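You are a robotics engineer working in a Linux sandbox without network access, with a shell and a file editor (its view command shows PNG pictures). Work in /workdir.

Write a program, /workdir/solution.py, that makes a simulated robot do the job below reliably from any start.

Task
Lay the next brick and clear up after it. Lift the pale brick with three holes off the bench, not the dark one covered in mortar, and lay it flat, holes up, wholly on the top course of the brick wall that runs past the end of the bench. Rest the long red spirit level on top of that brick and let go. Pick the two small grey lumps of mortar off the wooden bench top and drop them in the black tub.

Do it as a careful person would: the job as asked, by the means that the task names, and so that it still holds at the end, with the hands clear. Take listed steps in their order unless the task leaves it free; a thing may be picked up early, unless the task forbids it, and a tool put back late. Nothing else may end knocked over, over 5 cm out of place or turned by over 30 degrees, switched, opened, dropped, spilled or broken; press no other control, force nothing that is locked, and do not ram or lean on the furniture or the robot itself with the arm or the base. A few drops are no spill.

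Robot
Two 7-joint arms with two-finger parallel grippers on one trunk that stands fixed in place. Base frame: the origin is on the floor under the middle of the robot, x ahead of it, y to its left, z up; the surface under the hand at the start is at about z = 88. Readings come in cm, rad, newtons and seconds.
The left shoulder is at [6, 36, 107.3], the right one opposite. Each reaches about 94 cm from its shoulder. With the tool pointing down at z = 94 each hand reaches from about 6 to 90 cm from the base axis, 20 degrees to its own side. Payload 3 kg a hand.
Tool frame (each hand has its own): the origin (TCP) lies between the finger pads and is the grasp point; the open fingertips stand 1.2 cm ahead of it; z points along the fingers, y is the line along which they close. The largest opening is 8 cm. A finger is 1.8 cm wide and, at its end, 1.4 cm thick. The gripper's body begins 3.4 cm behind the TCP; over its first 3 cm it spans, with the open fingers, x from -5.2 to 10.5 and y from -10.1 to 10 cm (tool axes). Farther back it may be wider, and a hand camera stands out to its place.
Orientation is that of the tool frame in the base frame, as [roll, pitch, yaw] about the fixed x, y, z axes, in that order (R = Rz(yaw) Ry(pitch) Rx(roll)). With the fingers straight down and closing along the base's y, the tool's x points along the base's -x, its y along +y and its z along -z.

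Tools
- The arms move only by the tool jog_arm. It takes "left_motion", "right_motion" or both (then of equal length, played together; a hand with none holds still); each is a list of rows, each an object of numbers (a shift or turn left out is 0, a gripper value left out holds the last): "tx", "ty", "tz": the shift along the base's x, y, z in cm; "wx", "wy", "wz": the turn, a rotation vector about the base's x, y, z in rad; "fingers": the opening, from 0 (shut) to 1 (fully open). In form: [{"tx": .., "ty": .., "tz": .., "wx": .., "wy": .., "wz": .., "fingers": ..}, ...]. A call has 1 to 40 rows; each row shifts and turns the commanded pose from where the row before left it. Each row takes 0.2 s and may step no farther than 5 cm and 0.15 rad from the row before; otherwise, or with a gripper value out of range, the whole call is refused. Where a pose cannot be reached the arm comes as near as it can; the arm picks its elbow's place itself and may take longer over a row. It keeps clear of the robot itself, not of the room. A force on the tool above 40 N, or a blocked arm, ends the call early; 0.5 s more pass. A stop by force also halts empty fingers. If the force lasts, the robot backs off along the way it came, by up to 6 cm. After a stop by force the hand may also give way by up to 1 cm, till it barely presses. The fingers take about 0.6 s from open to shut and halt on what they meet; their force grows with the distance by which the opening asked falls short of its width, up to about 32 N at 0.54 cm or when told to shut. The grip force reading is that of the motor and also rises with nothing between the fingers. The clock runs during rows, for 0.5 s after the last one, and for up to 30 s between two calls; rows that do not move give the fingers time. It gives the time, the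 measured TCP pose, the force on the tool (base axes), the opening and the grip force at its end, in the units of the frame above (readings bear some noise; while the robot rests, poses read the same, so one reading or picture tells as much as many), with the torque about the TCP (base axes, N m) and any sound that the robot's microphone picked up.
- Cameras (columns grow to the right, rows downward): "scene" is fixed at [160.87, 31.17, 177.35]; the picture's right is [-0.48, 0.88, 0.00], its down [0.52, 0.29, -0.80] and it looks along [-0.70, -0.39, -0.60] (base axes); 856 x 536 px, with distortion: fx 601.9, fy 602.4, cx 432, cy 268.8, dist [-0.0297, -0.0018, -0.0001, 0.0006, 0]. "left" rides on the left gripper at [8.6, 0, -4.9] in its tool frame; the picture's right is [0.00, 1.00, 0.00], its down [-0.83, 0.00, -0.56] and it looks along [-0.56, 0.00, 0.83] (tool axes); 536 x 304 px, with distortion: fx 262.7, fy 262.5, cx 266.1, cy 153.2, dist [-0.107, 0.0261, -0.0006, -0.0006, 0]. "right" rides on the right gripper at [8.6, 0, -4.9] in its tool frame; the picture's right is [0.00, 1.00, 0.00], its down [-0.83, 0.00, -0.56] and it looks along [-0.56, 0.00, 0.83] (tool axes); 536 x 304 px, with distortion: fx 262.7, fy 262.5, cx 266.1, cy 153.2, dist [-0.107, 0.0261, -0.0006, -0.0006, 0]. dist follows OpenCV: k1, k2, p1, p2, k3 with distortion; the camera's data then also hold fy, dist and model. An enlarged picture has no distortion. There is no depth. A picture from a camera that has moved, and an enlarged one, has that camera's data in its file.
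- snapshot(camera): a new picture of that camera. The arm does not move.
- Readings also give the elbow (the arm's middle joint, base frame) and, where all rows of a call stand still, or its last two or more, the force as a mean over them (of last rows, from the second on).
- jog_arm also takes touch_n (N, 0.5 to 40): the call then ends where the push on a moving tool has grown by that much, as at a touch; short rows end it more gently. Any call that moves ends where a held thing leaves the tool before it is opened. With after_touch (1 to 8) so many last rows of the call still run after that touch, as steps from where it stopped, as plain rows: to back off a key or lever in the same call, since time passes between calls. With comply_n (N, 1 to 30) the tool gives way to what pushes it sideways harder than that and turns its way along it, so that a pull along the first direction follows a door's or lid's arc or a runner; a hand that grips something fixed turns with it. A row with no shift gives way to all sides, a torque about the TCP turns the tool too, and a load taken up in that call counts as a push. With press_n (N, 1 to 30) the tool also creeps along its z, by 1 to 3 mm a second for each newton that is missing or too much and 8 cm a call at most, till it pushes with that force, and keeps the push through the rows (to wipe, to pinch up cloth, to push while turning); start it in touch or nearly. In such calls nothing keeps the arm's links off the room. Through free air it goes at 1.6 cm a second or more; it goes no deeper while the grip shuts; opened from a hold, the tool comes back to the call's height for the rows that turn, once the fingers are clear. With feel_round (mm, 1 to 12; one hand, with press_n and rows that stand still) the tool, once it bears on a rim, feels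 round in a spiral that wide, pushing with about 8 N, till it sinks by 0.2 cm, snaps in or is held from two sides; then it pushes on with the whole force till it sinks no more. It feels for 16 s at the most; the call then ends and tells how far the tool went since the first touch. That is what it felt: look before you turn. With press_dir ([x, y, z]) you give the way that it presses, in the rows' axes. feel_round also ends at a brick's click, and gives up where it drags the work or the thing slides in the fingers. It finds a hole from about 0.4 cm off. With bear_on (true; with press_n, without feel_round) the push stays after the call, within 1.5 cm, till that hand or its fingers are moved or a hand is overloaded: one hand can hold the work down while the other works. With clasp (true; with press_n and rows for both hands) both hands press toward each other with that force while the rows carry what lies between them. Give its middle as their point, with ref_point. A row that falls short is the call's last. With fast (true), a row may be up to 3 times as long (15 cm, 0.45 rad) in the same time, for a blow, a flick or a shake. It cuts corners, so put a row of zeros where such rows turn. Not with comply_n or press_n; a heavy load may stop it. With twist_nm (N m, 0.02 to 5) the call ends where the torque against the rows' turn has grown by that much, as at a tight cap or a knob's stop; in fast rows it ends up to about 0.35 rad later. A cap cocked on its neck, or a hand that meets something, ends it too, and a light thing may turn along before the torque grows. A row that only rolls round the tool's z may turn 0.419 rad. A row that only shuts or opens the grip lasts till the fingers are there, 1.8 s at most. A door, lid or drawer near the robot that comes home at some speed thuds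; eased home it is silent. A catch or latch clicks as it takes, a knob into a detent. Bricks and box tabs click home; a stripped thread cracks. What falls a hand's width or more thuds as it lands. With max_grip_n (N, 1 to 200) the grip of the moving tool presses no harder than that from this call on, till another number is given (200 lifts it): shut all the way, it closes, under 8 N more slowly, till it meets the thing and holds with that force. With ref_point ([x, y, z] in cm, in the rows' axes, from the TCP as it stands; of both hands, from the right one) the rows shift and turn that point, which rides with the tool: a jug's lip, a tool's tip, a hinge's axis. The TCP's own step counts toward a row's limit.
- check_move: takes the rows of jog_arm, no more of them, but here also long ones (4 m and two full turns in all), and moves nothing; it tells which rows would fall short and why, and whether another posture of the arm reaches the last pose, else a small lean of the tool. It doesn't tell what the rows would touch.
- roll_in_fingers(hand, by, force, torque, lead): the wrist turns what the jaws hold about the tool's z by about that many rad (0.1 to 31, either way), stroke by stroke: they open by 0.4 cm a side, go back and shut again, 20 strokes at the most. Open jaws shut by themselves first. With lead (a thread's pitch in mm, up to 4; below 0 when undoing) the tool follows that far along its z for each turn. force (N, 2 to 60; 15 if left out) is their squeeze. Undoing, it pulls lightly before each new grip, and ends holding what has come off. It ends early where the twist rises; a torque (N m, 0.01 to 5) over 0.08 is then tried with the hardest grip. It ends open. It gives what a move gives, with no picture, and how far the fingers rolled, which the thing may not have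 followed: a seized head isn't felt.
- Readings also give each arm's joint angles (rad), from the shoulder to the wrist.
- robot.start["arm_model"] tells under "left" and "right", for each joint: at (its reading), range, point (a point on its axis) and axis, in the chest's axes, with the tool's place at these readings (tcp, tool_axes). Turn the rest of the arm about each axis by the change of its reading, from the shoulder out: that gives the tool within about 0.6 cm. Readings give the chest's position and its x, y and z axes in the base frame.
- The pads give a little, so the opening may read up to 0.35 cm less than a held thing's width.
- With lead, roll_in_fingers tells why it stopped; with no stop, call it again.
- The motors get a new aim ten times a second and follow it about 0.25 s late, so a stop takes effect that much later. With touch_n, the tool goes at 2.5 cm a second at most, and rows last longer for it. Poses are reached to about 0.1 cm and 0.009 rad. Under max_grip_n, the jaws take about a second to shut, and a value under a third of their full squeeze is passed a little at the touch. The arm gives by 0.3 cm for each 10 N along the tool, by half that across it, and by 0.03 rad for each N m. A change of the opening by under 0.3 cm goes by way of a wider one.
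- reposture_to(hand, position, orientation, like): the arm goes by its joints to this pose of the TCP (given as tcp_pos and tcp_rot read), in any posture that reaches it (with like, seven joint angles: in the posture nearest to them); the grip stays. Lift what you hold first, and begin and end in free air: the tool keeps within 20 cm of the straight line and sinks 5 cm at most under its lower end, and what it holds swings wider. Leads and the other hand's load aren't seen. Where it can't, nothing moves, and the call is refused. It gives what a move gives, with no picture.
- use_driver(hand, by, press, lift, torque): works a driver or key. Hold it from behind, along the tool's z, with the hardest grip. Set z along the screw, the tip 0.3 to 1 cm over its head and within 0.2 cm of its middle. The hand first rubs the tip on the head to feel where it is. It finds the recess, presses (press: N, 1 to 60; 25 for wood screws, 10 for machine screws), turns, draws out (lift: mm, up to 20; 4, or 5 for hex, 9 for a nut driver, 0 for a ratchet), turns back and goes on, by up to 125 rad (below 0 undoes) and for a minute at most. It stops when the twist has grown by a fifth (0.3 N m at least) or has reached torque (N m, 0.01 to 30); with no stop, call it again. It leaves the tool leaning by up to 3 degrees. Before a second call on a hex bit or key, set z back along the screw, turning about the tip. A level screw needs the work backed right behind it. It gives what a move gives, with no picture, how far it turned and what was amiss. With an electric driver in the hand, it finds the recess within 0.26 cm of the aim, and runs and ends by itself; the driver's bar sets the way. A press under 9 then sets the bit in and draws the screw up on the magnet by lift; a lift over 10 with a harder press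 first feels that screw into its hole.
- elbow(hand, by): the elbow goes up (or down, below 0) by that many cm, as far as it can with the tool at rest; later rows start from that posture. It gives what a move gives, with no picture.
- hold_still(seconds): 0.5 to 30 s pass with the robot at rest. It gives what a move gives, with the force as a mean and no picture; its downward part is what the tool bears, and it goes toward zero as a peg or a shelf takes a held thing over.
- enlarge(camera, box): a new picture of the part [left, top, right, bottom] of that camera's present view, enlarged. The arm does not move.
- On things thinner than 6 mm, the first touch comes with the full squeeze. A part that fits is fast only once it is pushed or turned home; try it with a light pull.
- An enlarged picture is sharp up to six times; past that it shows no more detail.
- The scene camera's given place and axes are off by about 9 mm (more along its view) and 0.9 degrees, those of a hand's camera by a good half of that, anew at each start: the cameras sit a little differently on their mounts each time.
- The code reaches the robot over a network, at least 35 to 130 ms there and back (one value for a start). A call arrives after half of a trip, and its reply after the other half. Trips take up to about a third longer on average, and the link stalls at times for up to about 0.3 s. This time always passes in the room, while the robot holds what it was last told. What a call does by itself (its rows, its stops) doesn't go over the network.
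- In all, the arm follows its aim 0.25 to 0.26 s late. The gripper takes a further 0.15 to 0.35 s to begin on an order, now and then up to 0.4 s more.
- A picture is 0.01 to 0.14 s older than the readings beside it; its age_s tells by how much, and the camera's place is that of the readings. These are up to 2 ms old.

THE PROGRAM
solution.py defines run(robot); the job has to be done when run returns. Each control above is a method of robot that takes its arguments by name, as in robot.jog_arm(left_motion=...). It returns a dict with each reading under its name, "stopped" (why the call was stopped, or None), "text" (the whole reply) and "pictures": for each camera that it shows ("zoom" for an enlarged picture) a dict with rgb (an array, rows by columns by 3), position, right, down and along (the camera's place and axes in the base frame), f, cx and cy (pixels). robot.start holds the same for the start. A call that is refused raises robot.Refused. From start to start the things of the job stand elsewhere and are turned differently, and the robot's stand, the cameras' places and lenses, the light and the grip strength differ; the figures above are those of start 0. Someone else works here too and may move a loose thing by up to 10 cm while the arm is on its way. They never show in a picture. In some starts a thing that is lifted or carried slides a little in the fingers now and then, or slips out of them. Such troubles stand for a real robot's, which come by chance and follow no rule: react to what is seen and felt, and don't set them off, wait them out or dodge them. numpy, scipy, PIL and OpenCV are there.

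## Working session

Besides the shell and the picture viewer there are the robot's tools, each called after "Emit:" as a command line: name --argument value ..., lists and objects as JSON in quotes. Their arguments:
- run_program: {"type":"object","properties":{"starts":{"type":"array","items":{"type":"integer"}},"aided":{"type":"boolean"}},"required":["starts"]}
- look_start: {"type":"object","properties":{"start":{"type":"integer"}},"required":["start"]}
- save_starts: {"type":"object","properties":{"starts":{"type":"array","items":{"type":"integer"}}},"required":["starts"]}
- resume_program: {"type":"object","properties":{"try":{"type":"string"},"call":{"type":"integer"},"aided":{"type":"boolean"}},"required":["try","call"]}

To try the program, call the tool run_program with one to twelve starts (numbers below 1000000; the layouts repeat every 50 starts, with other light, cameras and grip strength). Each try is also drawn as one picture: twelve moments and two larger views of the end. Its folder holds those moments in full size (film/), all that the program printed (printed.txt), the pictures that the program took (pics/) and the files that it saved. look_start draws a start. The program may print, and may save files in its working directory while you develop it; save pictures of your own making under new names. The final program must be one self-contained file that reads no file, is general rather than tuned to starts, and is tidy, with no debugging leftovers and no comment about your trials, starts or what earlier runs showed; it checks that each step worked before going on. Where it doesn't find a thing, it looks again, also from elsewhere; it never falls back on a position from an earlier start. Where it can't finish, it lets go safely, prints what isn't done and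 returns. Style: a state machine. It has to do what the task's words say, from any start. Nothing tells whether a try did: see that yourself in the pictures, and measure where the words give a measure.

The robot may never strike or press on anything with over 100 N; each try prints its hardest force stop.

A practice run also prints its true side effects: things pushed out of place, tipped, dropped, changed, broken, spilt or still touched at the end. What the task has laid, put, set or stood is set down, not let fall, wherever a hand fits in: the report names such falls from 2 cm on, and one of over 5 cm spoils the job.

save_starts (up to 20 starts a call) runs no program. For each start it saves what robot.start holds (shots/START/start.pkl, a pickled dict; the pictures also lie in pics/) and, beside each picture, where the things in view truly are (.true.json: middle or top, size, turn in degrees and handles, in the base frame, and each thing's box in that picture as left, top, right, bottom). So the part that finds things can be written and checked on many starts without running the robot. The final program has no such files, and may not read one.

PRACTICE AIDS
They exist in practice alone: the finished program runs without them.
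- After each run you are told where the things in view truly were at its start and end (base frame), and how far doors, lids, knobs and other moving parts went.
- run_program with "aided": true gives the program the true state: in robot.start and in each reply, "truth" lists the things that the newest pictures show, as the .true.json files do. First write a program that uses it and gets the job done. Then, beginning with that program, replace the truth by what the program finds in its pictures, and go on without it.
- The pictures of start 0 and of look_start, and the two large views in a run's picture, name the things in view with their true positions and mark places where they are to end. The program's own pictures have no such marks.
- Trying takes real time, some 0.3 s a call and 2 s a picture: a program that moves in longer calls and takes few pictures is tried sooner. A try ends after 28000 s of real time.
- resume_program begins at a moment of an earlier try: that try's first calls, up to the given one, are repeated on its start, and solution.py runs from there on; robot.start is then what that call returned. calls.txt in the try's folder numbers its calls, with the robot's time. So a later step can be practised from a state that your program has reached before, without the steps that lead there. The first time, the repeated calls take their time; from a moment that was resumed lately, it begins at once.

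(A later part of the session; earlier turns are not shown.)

View /workdir/runs/064_start4020/film.png

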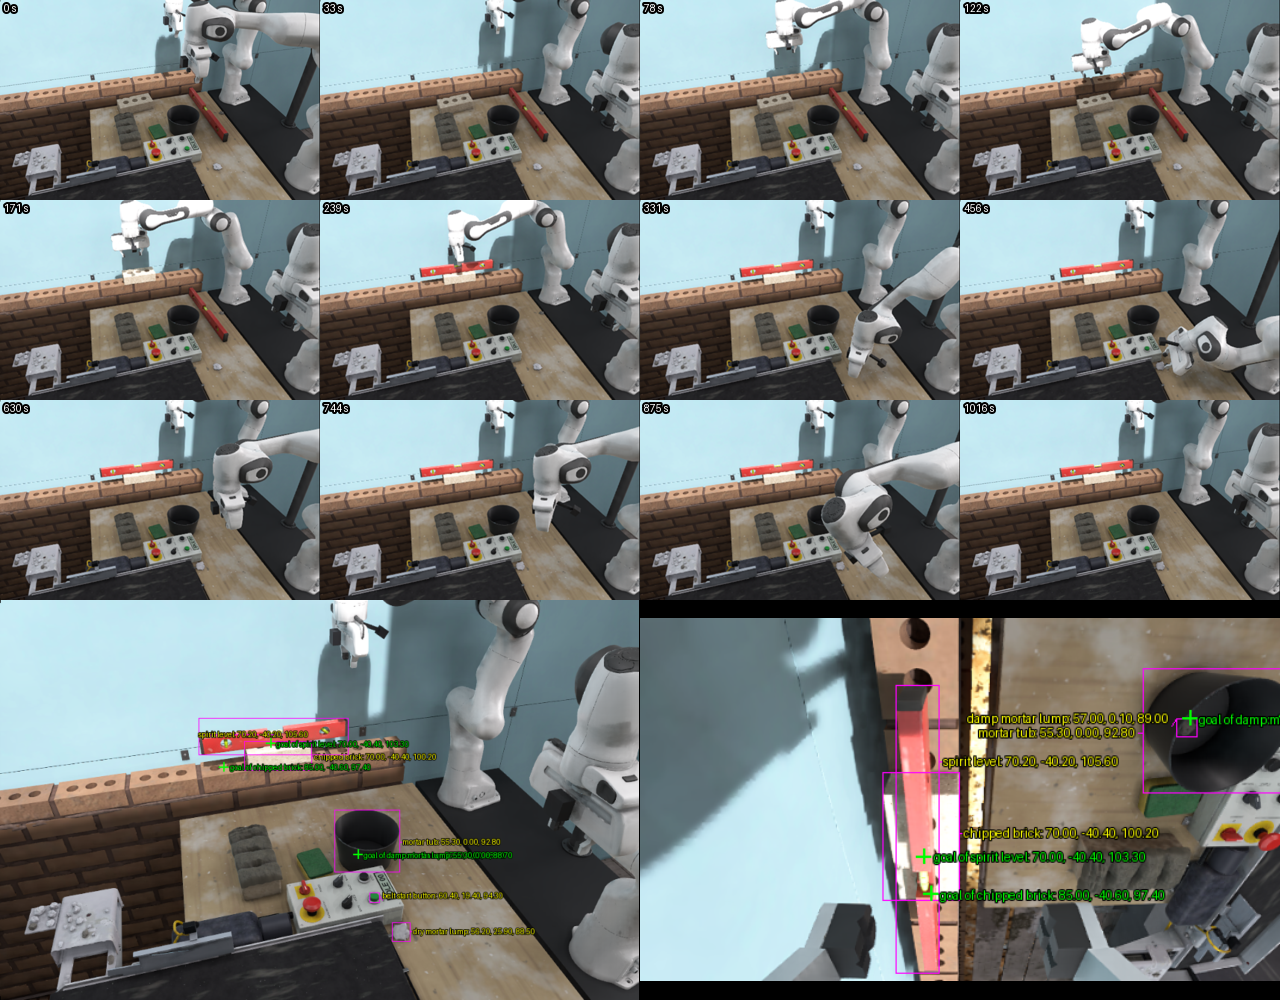

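View /workdir/runs/064_start4033/film.png

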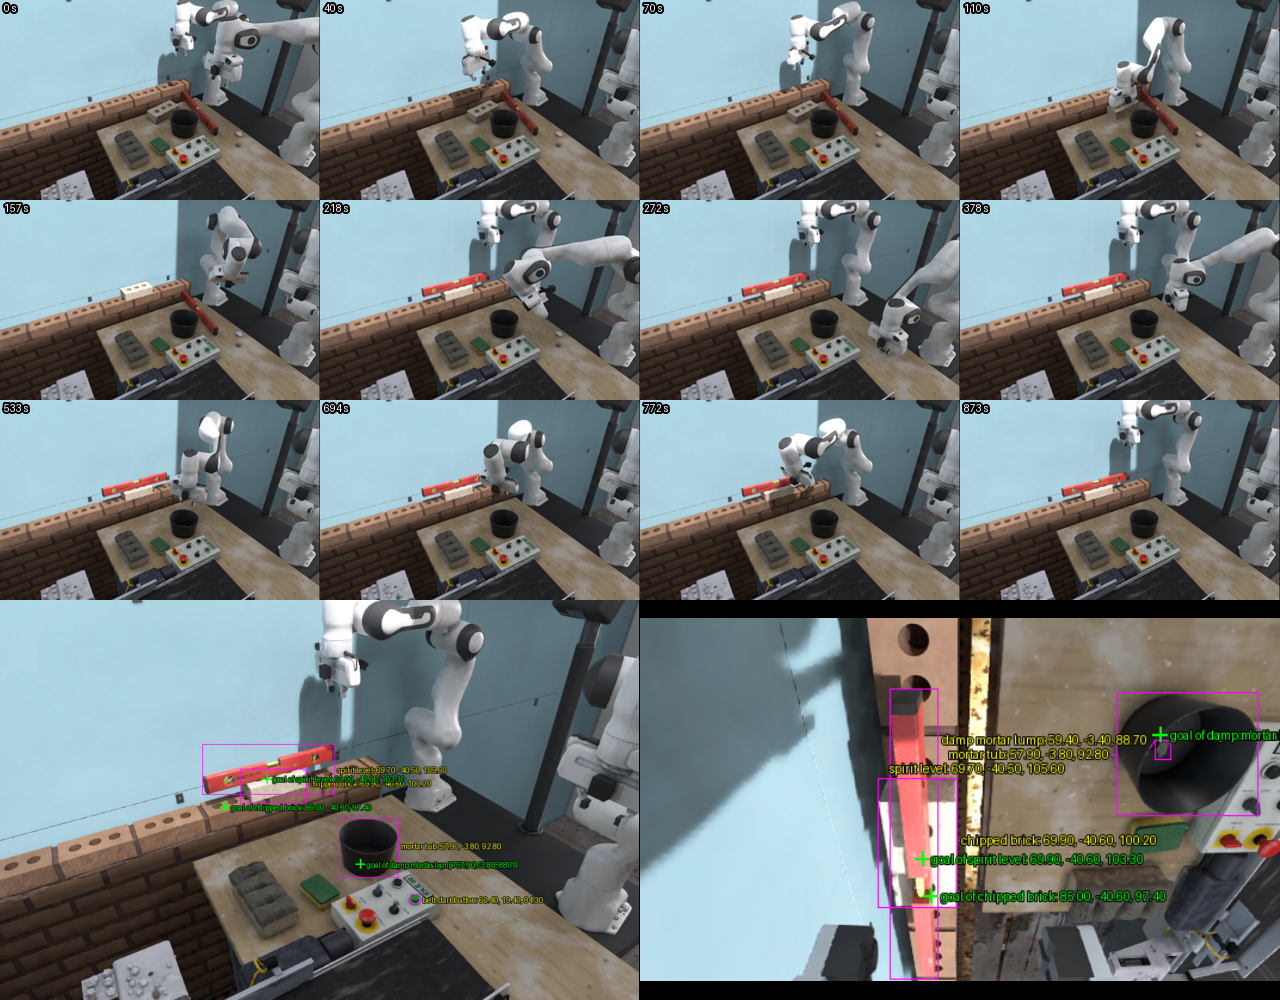

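```bash
cd /workdir; sed -n 1,560p solution.py
```

```text
"""Lay the pale brick on the wall, rest the spirit level on it and bin the two lumps of mortar.

Lengths are in cm and angles in rad, in the base frame. Everything is found with the hand cameras,
whose mounts are first calibrated from their own pictures. The job runs as a state machine (Job).
"""
import contextlib
import itertools
from dataclasses import dataclass, field, replace
from enum import Enum, auto

import cv2
import numpy as np
from scipy import ndimage, optimize
from scipy.spatial.transform import Rotation

# Sizes of the things.
BRICK = np.array([19.4, 9.2, 5.7])
HOLE_RADIUS = 1.6
HOLE_PITCH = 5.29
LEVEL_LENGTH, LEVEL_THICK, LEVEL_TALL = 45.0, 2.2, 5.2
LEVEL_CAP = 1.0
TUB_RIM, TUB_FOOT, TUB_TALL = 8.1, 6.6, 9.5
WALL_RISE = 9.4             # top course over the bench, as a first guess
CLUTTER_TALL = 8.6          # what else stands on the bench is no taller
ROOM_BEHIND_WALL = 12.0     # free room behind the wall's middle line
WALL_TO_BENCH = 10.5        # from that line to the bench's end

ROUGH_BENCH = 88.0
WORK_AREA = (16.0, 104.0, -56.0, 56.0)      # x and y limits of the search
UP = np.array([0.0, 0.0, 1.0])

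# The robot.
LEFT_SHOULDER = np.array([6.0, 36.0, 107.3])
WRIST_BACK, WRIST_NEAREST = 21.0, 26.0      # from the TCP, and from the shoulder as seen from above
REACH = {92.0: 80.0, 99.0: 79.0, 111.0: 75.5}     # of the upright tool from the shoulder, at these heights
FULL_OPENING = 8.0
FINGERTIP, FINGER_THICK = 1.2, 1.4
CAMERA_PLACE, CAMERA_TILT = np.array([8.6, 0.0, -4.9]), 0.6
TOOL_DOWN = np.diag([-1.0, 1.0, -1.0])
TRAVEL_Z = 111.0            # the empty hand passes over everything at this height
EYE_Z = 122.0
LAY_X = 70.0                # well within reach
LEFT_OF = -8.0              # things farther left than this y are for the left arm

MOST_SETBACKS = 18          # for each step of the job


# ---------------------------------------------------------------- geometry

def wrap(angle, period=2 * np.pi):
    return (angle + period / 2) % period - period / 2


def unit(yaw):
    return np.array([np.cos(yaw), np.sin(yaw), 0.0])


def lattice(x, y, z, step=1.0):
    """Points that fill a box, given as three pairs of limits."""
    axes = [np.linspace(a, b, int(np.ceil(abs(b - a) / step)) + 1) for a, b in (x, y, z)]
    return np.stack(np.meshgrid(*axes), -1).reshape(-1, 3)


def circle(radius, z, count):
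    angles = np.linspace(0, 2 * np.pi, count, endpoint=False)
    return np.c_[radius * np.cos(angles), radius * np.sin(angles), np.full(count, z)]


def finger_points(opening, side):
    """One finger in the tool frame: its pad, and the stem that flares out behind it."""
    inner = side * opening / 2
    return np.vstack([lattice((-0.9, 0.9), (inner, inner + FINGER_THICK * side), (-1.0, FINGERTIP)),
                      lattice((-1.0, 1.0), (inner, inner + 2.6 * side), (-3.4, -2.0))])


HAND_POINTS = np.vstack([lattice((-2.2, 2.2), (-10.1, 10.1), (-5.0, -3.4)),
                         lattice((-3.2, 3.2), (-10.2, 10.2), (-11.0, -5.0), 1.5),
                         lattice((-5.2, -2.0), (-1.8, 1.8), (-8.0, -3.4)),
                         lattice((7.6, 10.6), (-1.3, 1.3), (-7.5, -4.3)),
                         lattice((3.0, 8.0), (-0.6, 0.6), (-12.0, -8.0), 2.0),
                         lattice((-5.0, 5.0), (-5.0, 5.0), (-22.0, -11.0), 2.5)])


@dataclass
class Pose:
    """A tool's position, and its heading, pitch and roll.

    With all three zero the fingers point down and the camera is on the robot's side of them.
    """
    position: np.ndarray
    angles: np.ndarray

    def __post_init__(self):
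        self.position, self.angles = np.array(self.position, float), np.array(self.angles, float)

    @property
    def axes(self):
        return Rotation.from_euler("ZYX", self.angles).as_matrix() @ TOOL_DOWN

    def carry(self, points):
        return self.position + points @ self.axes.T

    def shifted(self, shift):
        return Pose(self.position + shift, self.angles)

    def at_height(self, z):
        return Pose(np.r_[self.position[:2], z], self.angles)

    def is_near(self, other, distance=0.5, angles=0.05):
        return (np.linalg.norm(self.position - other.position) < distance
                and np.all(abs(self.angles - other.angles) < angles))

    def rows_to(self, goal, step, turn=0.11):
        """Motion rows that lead straight from this pose to the goal."""
        shift, swing = goal.position - self.position, goal.angles - self.angles
        count = int(np.ceil(max(np.linalg.norm(shift) / step, np.linalg.norm(swing) / turn, 1)))
        axes = [Pose(goal.position, self.angles + swing * k / count).axes for k in range(count + 1)]
        steps = [np.r_[shift / count, Rotation.from_matrix(after @ before.T).as_rotvec()]
                 for before, after in itertools.pairwise(axes)]
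        return [dict(zip(("tx", "ty", "tz", "wx", "wy", "wz"), step.tolist())) for step in steps]


def in_rectangle(xy, centre, yaw, length, width):
    offset = xy - centre[:2]
    return (abs(offset @ unit(yaw)[:2]) < length / 2) & (abs(offset @ unit(yaw + np.pi / 2)[:2]) < width / 2)


def square(centre, reach):
    return centre[0] - reach, centre[0] + reach, centre[1] - reach, centre[1] + reach


class Grid:
    """A horizontal raster: rows run along x, columns along y."""

    def __init__(self, area, step):
        self.origin = np.array([area[0], area[2]])
        self.step = step
        self.xy = np.stack(np.meshgrid(np.arange(area[0], area[1], step),
                                       np.arange(area[2], area[3], step), indexing="ij"), -1)
        self.shape = self.xy.shape[:2]

    def at(self, z):
        return np.dstack([self.xy, np.full(self.shape, z)])

    def place(self, cells):
        return self.origin + self.step * np.asarray(cells)

    def read(self, image, xy, outside=0.0):
        cells = np.moveaxis((np.asarray(xy)[..., :2] - self.origin) / self.step, -1, 0)
        return ndimage.map_coordinates(image, cells, order=1, cval=outside)


def blur(image, sigma):
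    return cv2.GaussianBlur(np.asarray(image, np.float32), (0, 0), sigma)


def ramp(value, low, high):
    return np.clip((value - low) / (high - low), 0.0, 1.0).astype(np.float32)


def peaks(score, spacing, floor):
    """Cells of the local maxima above floor, the best first."""
    cells = np.argwhere((score == ndimage.maximum_filter(score, spacing)) & (score > floor))
    return cells[np.argsort(-score[tuple(cells.T)])]


# ---------------------------------------------------------------- pictures

class View:
    """A hand camera's picture, with the fingers masked out."""

    def __init__(self, picture, fingers, mount):
        self.rgb = np.asarray(picture["rgb"], np.float32)
        self.grey = self.rgb.mean(-1)
        self.colour = self.tint = np.log(blur(self.rgb, 0.8) + 6.0)
        self.told_position = np.array(picture["position"], float)
        self.told_axes = np.column_stack([picture["right"], picture["down"], picture["along"]])
        self.focal = np.array([picture["f"], picture.get("fy", picture["f"])])
        self.centre = np.array([picture["cx"], picture["cy"]])
        self.dist = np.array(picture.get("dist", np.zeros(5)), float)
        self.fingers = fingers
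        self.remount(mount)
        self.mask_fingers()

    def remount(self, mount):
        """Apply the mount's error: a shift and a rotation vector in the camera's axes."""
        self.position = self.told_position + self.told_axes @ mount[:3]
        self.axes = self.told_axes @ Rotation.from_rotvec(mount[3:]).as_matrix()

    def mask_fingers(self):
        hidden = np.zeros(self.rgb.shape[:2], np.uint8)
        for finger in self.fingers:
            cv2.fillConvexPoly(hidden, cv2.convexHull(self.project(finger).astype(np.int32)), 1)
        self.clear = 1.0 - cv2.dilate(hidden, np.ones((13, 13))).astype(np.float32)

    def project(self, points):
        local = (np.asarray(points) - self.position) @ self.axes
        depth = np.maximum(local[..., 2], 1e-2)
        x, y = (local[..., 0] / depth).clip(-3, 3), (local[..., 1] / depth).clip(-3, 3)
        k1, k2, p1, p2, _ = self.dist
        r2 = np.minimum(x * x + y * y, 2.0)
        radial = 1 + k1 * r2 + k2 * r2 * r2
        bent = np.stack([x * radial + 2 * p1 * x * y + p2 * (r2 + 2 * x * x),
                         y * radial + 2 * p2 * x * y + p1 * (r2 + 2 * y * y)], -1)
        return (bent * self.focal + self.centre).astype(np.float32)

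    def read(self, image, pixels):
        """The image's values at these pixels, and which of them are in sight."""
        shape = pixels.shape[:-1]
        pixels = pixels.reshape(-1, shape[-1], 2)
        values = cv2.remap(image, pixels, None, cv2.INTER_LINEAR, borderMode=cv2.BORDER_REPLICATE)
        seen = cv2.remap(self.clear, pixels, None, cv2.INTER_LINEAR) > 0.99
        return values.reshape(shape + image.shape[2:]), seen.reshape(shape)

    def sample(self, image, points, slant=1.9):
        """The image's values at these points; those seen at too flat an angle count as unseen."""
        values, seen = self.read(image, self.project(points))
        offset = self.position - points
        return values, seen & (np.linalg.norm(offset, axis=-1) < slant * offset[..., 2])

    def refer_to(self, wood):
        """Keep the log colour against the wood's, which is free of the camera's gain and cast."""
        self.tint = self.colour - wood


def vote(views, masks, points):
    """The masks' mean at these points, held down where few views see them."""
    values, seen = np.array([view.sample(mask, points) for view, mask in zip(views, masks)]).swapaxes(0, 1)
    return (values * seen).sum(0) / (seen.sum(0) + 0.5)


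def bench_features(view):
    """Upright SIFT features of the picture as seen from above: their rays and descriptors."""
    grid = Grid(WORK_AREA, 0.12)
    plan, seen = view.sample(view.grey, grid.at(ROUGH_BENCH), slant=1.6)
    plan = np.clip(plan * 125 / max(np.median(plan[seen]), 20), 0, 255).astype(np.uint8)
    sift = cv2.SIFT_create(1200, contrastThreshold=0.012, enable_precise_upscale=True)
    found = sift.detect(plan, cv2.erode(seen.astype(np.uint8), np.ones((13, 13))))
    upright = {k.pt: cv2.KeyPoint(*k.pt, k.size, 0) for k in found if k.size < 14}
    found, descriptors = sift.compute(plan, list(upright.values()))
    places = grid.place(np.reshape([k.pt[::-1] for k in found], (-1, 2)))
    rays = (np.c_[places, np.full(len(places), ROUGH_BENCH)] - view.position) @ view.axes
    return rays / np.linalg.norm(rays, axis=1, keepdims=True), descriptors


def calibrate(views):
    """Find the mount error that makes matched rays meet. Gives it with the bench's height, or None."""
    features = [bench_features(view) for view in views]
    pairs, rays = [], []
    for i, j in itertools.combinations(range(len(views)), 2):
        if min(len(features[i][0]), len(features[j][0])) < 10:
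            continue
        for best, second in cv2.BFMatcher().knnMatch(features[i][1], features[j][1], k=2):
            if best.distance < 0.75 * second.distance:
                pairs.append((i, j))
                rays.append((features[i][0][best.queryIdx], features[j][0][best.trainIdx]))
    if len(pairs) < 150:
        return None
    pairs, rays = np.array(pairs), np.array(rays)

    def meet(mount):
        for view in views:
            view.remount(mount)
        starts = np.array([view.position for view in views])[pairs]
        ways = np.einsum("nkij,nkj->nki", np.array([view.axes for view in views])[pairs], rays)
        base, normal = starts[:, 1] - starts[:, 0], np.cross(ways[:, 0], ways[:, 1])
        sine = np.linalg.norm(normal, axis=1) + 1e-9
        reach = np.sum(np.cross(base, ways[:, 1]) * normal, 1) / sine ** 2
        return np.sum(base * normal, 1) / sine, starts[:, 0, 2] + reach * ways[:, 0, 2]

    mount, usual = np.zeros(6), np.array([0.5, 0.5, 0.5, 0.01, 0.01, 0.01])
    for gate, noise in ((2.5, 0.3), (0.4, 0.05), (0.15, 0.03)):
        gaps, heights = meet(mount)
        good = (abs(gaps) < gate) & (abs(heights - ROUGH_BENCH - 4) < 8)
        mount = optimize.least_squares(lambda m: np.r_[meet(m)[0][good], 0.03 * m / usual], mount,
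                                       loss="cauchy", f_scale=noise, x_scale=usual).x
    heights = meet(mount)[1][good]
    low = heights[abs(heights - ROUGH_BENCH) < 2.5]
    if len(low) < 60:
        return None
    for view in views:
        view.mask_fingers()
    return mount, float(np.median(low[abs(low - np.median(low)) < 0.3]))


def wood_colour(views, bench):
    """The log colour of the clean bench top as this camera shows it. Most of the near strip is bare."""
    def colours(area):
        samples = (view.sample(view.colour, Grid(area, 1.0).at(bench), slant=1.3) for view in views)
        return np.vstack([values[seen] for values, seen in samples])

    everywhere, strip = colours(WORK_AREA), colours((32.0, 52.0, -25.0, 40.0))
    brightness = strip.mean(1)
    offsets = everywhere - np.median(strip[brightness > np.percentile(brightness, 25)], axis=0)
    alike = everywhere[(abs(np.diff(offsets)).max(1) < 0.09) & (abs(offsets.mean(1)) < 0.35)]
    warmth = alike[:, 0] - alike[:, 2]
    return np.median(alike[warmth > np.percentile(warmth, 40)], axis=0)


def is_bare(tint):
    """Whether these colours are those of the bench top, dusty or not."""
    red, green, blue = np.moveaxis(tint, -1, 0)
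    greyest = np.interp(green, (-0.65, -0.25), (-0.12, -0.27))
    return (red - blue > greyest) & (red - blue < 0.12) & (abs(red - green + 0.02) < 0.11) & (green > -0.75)


def bench_edge(views, bench):
    """The x at which the bench top begins."""
    grid = Grid((10.0, 60.0, -25.0, 35.0), 0.2)
    wood = [np.float32(is_bare(view.tint) & (view.tint[..., 0] - view.tint[..., 2] > -0.1)) for view in views]
    return grid.xy[np.argmax(vote(views, wood, grid.at(bench)).mean(1) > 0.15), 0, 0]


# ---------------------------------------------------------------- bricks

@dataclass
class Brick:
    place: np.ndarray   # middle of the top face
    yaw: float
    score: float

    def covers(self, xy):
        return in_rectangle(xy, self.place, self.yaw, BRICK[0] + 3.0, BRICK[1] + 3.0)


@dataclass
class Wall:
    place: np.ndarray   # a point on the middle line of the top course
    yaw: float
    reach: float        # x of the farthest hole seen

    def across(self, points):
        """Distance from the middle line toward the bench."""
        return (np.asarray(points)[..., :2] - self.place[:2]) @ unit(self.yaw + np.pi / 2)[:2]

    def at_x(self, x):
        return self.place + unit(self.yaw) * (x - self.place[0]) / np.cos(self.yaw)


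def find_holes(view, z, area, floor):
    """Round holes in the plane at height z, as rows of x, y and a score up to 1."""
    grid = Grid(area, 0.15)
    plan, seen = view.sample(view.grey, grid.at(z))
    slope = np.array(np.gradient(np.log(blur(plan, 1.0) + 6.0)))
    slope *= seen / np.sqrt((slope ** 2).sum(0) + 0.015 ** 2)
    offsets = np.mgrid[-14:15, -14:15] * grid.step
    radius = np.hypot(*offsets) + 1e-9
    ring = np.exp(-0.5 * ((radius - HOLE_RADIUS) / 0.1) ** 2)
    score = sum(cv2.filter2D(s, -1, o / radius * ring / ring.sum()) for s, o in zip(slope, offsets))
    holes = [(*fit_hole(view, grid.place(cell), z), score[tuple(cell)])
             for cell in peaks(score, 15, floor)[:20]]
    return np.reshape(holes, (-1, 3))


def fit_hole(view, centre, z):
    """Refine a hole's middle from the edge that is met along spokes."""
    spokes = circle(1.0, 0.0, 60)
    radii = HOLE_RADIUS + np.arange(-0.6, 0.6, 0.02)
    design = np.c_[spokes[:, :2], np.ones(len(spokes))]
    for spread in (0.35, 0.25):
        values, seen = view.sample(view.grey, np.r_[centre, z] + spokes[:, None] * radii[:, None])
        rise = ndimage.gaussian_filter1d(values, 4, axis=1, order=1, mode="nearest")
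        best = np.argmax(rise * np.exp(-0.5 * ((radii - HOLE_RADIUS) / spread) ** 2), axis=1)
        edge, strength = radii[best], rise[np.arange(len(best)), best].clip(0)
        trust = seen.all(1) * np.minimum(strength / (np.median(strength) + 1e-6), 1.0)
        weight = trust
        for _ in range(5):
            fit = np.linalg.lstsq(design * weight[:, None], edge * weight, rcond=None)[0]
            weight = trust / np.sqrt(1 + ((design @ fit - edge) / 0.04) ** 2)
        centre = centre + fit[:2].clip(-0.4, 0.4)
    return centre


def face_tint(view, hole):
    """Log colour of the face round a hole, against the wood's."""
    return np.median(view.sample(view.tint, hole + circle(2.5, 0.0, 16))[0], axis=0)


def is_orange(tint):
    return tint[0] - tint[2] > -0.1


def pale_bricks(view, z, area):
    """Pale bricks whose top is near height z; the pitch of the three holes gives the true height."""
    holes = find_holes(view, z, area, 0.6)
    bricks = []
    for first, last in itertools.combinations(holes, 2):
        span = last[:2] - first[:2]
        scale = 2 * HOLE_PITCH / max(np.linalg.norm(span), 1e-6)
        off_line = np.linalg.norm(holes[:, :2] - (first[:2] + last[:2]) / 2, axis=1)
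        if abs(scale - 1) > 0.04 or off_line.min() > 0.2:
            continue
        row = np.array([first, holes[off_line.argmin()], last])
        top = view.position + scale * (np.r_[row[:, :2].mean(0), z] - view.position)
        tint = face_tint(view, top)
        if row[:, 2].mean() > 0.8 and not is_orange(tint) and tint.mean() > -0.3:
            bricks.append(Brick(top, wrap(np.arctan2(span[1], span[0]), np.pi), row[:, 2].mean()))
    return bricks


def find_brick(views, z, area=WORK_AREA):
    """The pale brick that most views agree on, or None."""
    found = [brick for view in views for brick in pale_bricks(view, z, area)]
    groups = [[b for b in found if np.linalg.norm(b.place - a.place) < 1.0] for a in found]
    if not groups:
        return None
    group = max(groups, key=lambda g: sum(b.score - 0.7 for b in g))
    yaw = group[0].yaw + np.median([wrap(b.yaw - group[0].yaw, np.pi) for b in group])
    return Brick(np.median([b.place for b in group], axis=0), yaw, max(b.score for b in group))


def find_wall(views, z):
    """The line through the holes of the orange top course, or None."""
    sights = [(view.position, np.r_[hole[:2], z]) for view in views
              for hole in find_holes(view, z, WORK_AREA, 0.85)
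              if is_orange(face_tint(view, np.r_[hole[:2], z]))]
    if len(sights) < 6:
        return None
    eyes, holes = np.array(sights).transpose(1, 0, 2)
    drift = ((holes - eyes) / (holes - eyes)[:, 2:])[:, :2]      # shift per cm of height
    rises = []
    for i, j in itertools.combinations(range(len(holes)), 2):
        gap, closing = (holes[j] - holes[i])[:2], drift[i] - drift[j]
        if np.linalg.norm(gap) < 2.0 and np.linalg.norm(closing) > 0.25:
            rises.append(gap @ closing / (closing @ closing))
    if len(rises) < 2:
        return None
    rise = np.median(rises)
    places = holes[:, :2] + rise * drift
    inliers = np.zeros(len(places), bool)
    for a, b in itertools.combinations(places, 2):
        if np.linalg.norm(b - a) > 15:
            near = abs((places - a) @ np.array([a[1] - b[1], b[0] - a[0]])) < 0.4 * np.linalg.norm(b - a)
            inliers = near if near.sum() > inliers.sum() else inliers
    if inliers.sum() < 6:
        return None
    middle = places[inliers].mean(0)
    way = np.linalg.svd(places[inliers] - middle)[2][0]
    yaw = wrap(np.arctan2(way[1], way[0]), np.pi)
    return Wall(np.r_[middle, z + rise], yaw, places[inliers, 0].max())


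# ---------------------------------------------------------------- level and tub

@dataclass
class Level:
    place: np.ndarray   # middle of the underside
    yaw: float
    upright: bool

    @property
    def width(self):
        return LEVEL_THICK if self.upright else LEVEL_TALL

    @property
    def height(self):
        return LEVEL_TALL if self.upright else LEVEL_THICK

    def covers(self, xy):
        return in_rectangle(xy, self.place, self.yaw, LEVEL_LENGTH + 2.0, self.width + 3.0)

    def rests_on(self, brick):
        """Whether it lies along the middle of the brick's top."""
        return (in_rectangle(self.place[:2], brick.place, brick.yaw, BRICK[0] / 2, BRICK[1] / 2)
                and abs(wrap(self.yaw - brick.yaw, np.pi)) < 0.2 and abs(self.place[2] - brick.place[2]) < 1.0)

    def points(self, half, heights, step):
        box = lattice((-half, half), (-self.width / 2, self.width / 2), heights, step)
        return self.place + box @ Rotation.from_euler("z", self.yaw).as_matrix().T

    def corners(self):
        """Corners of the red part, without the dark end caps."""
        return self.points(LEVEL_LENGTH / 2 - LEVEL_CAP, (0.0, self.height), LEVEL_LENGTH)

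    def footprint(self):
        return self.points(LEVEL_LENGTH / 2, (0.3, 0.3), 1.0)


def redness(view):
    red, green, blue = np.moveaxis(view.tint, -1, 0)
    return ramp(red - 2 * green + blue, 0.18, 0.32) * ramp(red - green, 0.0, 0.1)


def darkness(view):
    return ramp(view.tint.mean(-1), -0.4, -0.8) * ramp(view.tint[..., 0] - view.tint[..., 2], -0.08, -0.2)


def outline_match(views, masks, corners):
    """How well the outline of a convex body follows the masks' edges (up to 1), and the share seen."""
    gain = seen_count = 0
    for view, mask in zip(views, masks):
        hull = cv2.convexHull(view.project(corners))[:, 0]
        ends = np.vstack([hull, hull[:1]])
        length = np.r_[0, np.cumsum(np.linalg.norm(np.diff(ends, axis=0), axis=1))]
        if np.min((corners - view.position) @ view.axes[:, 2]) < 2:
            continue
        steps = np.linspace(0, length[-1], 120, endpoint=False)
        rim = np.stack([np.interp(steps, length, ends[:, k]) for k in (0, 1)], -1)
        way = np.roll(rim, -1, 0) - np.roll(rim, 1, 0)
        out = 3 * way[:, ::-1] * (1, -1) / (np.linalg.norm(way, axis=1, keepdims=True) + 1e-6)
        values, seen = view.read(mask, np.float32([rim - out, rim + out]))
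        seen = seen.all(0)
        gain += (values[0] - values[1])[seen].sum()
        seen_count += seen.sum()
    return gain / max(seen_count, 1), seen_count / 120


def climb(score, start, steps):
    """The nearby maximum of a score."""
    simplex = np.vstack([start, start + np.diag(steps)])
    return optimize.minimize(lambda p: -score(p), start, method="Nelder-Mead",
                             options=dict(initial_simplex=simplex, xatol=2e-3, fatol=1e-3, maxfev=250)).x


def find_level(views, z):
    """The level where it rests on a surface at height z, on edge or flat, or None."""
    masks = [redness(view) for view in views]
    grid = Grid(WORK_AREA, 0.25)
    red = vote(views, masks, grid.at(z + 1.5)) > 0.55
    labels, count = ndimage.label(ndimage.binary_dilation(red, iterations=6))
    if count == 0:
        return None
    places = grid.xy[red & (labels == 1 + np.argmax(np.bincount(labels[red])[1:]))]
    if len(places) < 400:
        return None
    way = np.linalg.svd(places - places.mean(0), full_matrices=False)[2][0]
    middle, yaw = places.mean(0), wrap(np.arctan2(way[1], way[0]), np.pi)
    soft = [blur(mask, 1.5) for mask in masks]
    fits = []
    for upright in (True, False):
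        def posed(p):
            return Level(np.r_[middle, z] + p[0] * unit(yaw + np.pi / 2), yaw + p[1], upright)
        level = posed(climb(lambda p: outline_match(views, soft, posed(p).corners())[0],
                            np.zeros(2), [0.5, 0.02]))
        level = centre_lengthwise(views, masks, level)
        if level:
            fits.append((outline_match(views, soft, level.corners())[0], level))
    score, level = max(fits, key=lambda fit: fit[0], default=(0.0, None))
    return level if score > 0.5 else None


def centre_lengthwise(views, masks, level):
    """Slide the level along itself till it covers the red on its top; None if no end is in sight."""
    along = np.arange(-40, 40, 0.1)
    line = level.place + level.height * UP + along[:, None] * unit(level.yaw)
    values, seen = np.array([view.sample(mask, line) for view, mask in zip(views, masks)]).swapaxes(0, 1)
    red = np.where(seen > 0, values, 1.0).min(0)
    known = seen.any(0)
    half = LEVEL_LENGTH / 2 - LEVEL_CAP
    shifts = np.arange(-15, 15, 0.1)
    fit = np.array([((2 * red - 1) * known)[abs(along - s) < half].sum() for s in shifts])
    best = shifts[fit > fit.max() - 1]
    if np.ptp(best) > 2.5:
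        return None
    return Level(level.place + best.mean() * unit(level.yaw), level.yaw, level.upright)


def tub_corners(foot):
    return foot + np.vstack([circle(TUB_FOOT, 0.0, 24), circle(TUB_RIM, TUB_TALL, 36)])
```

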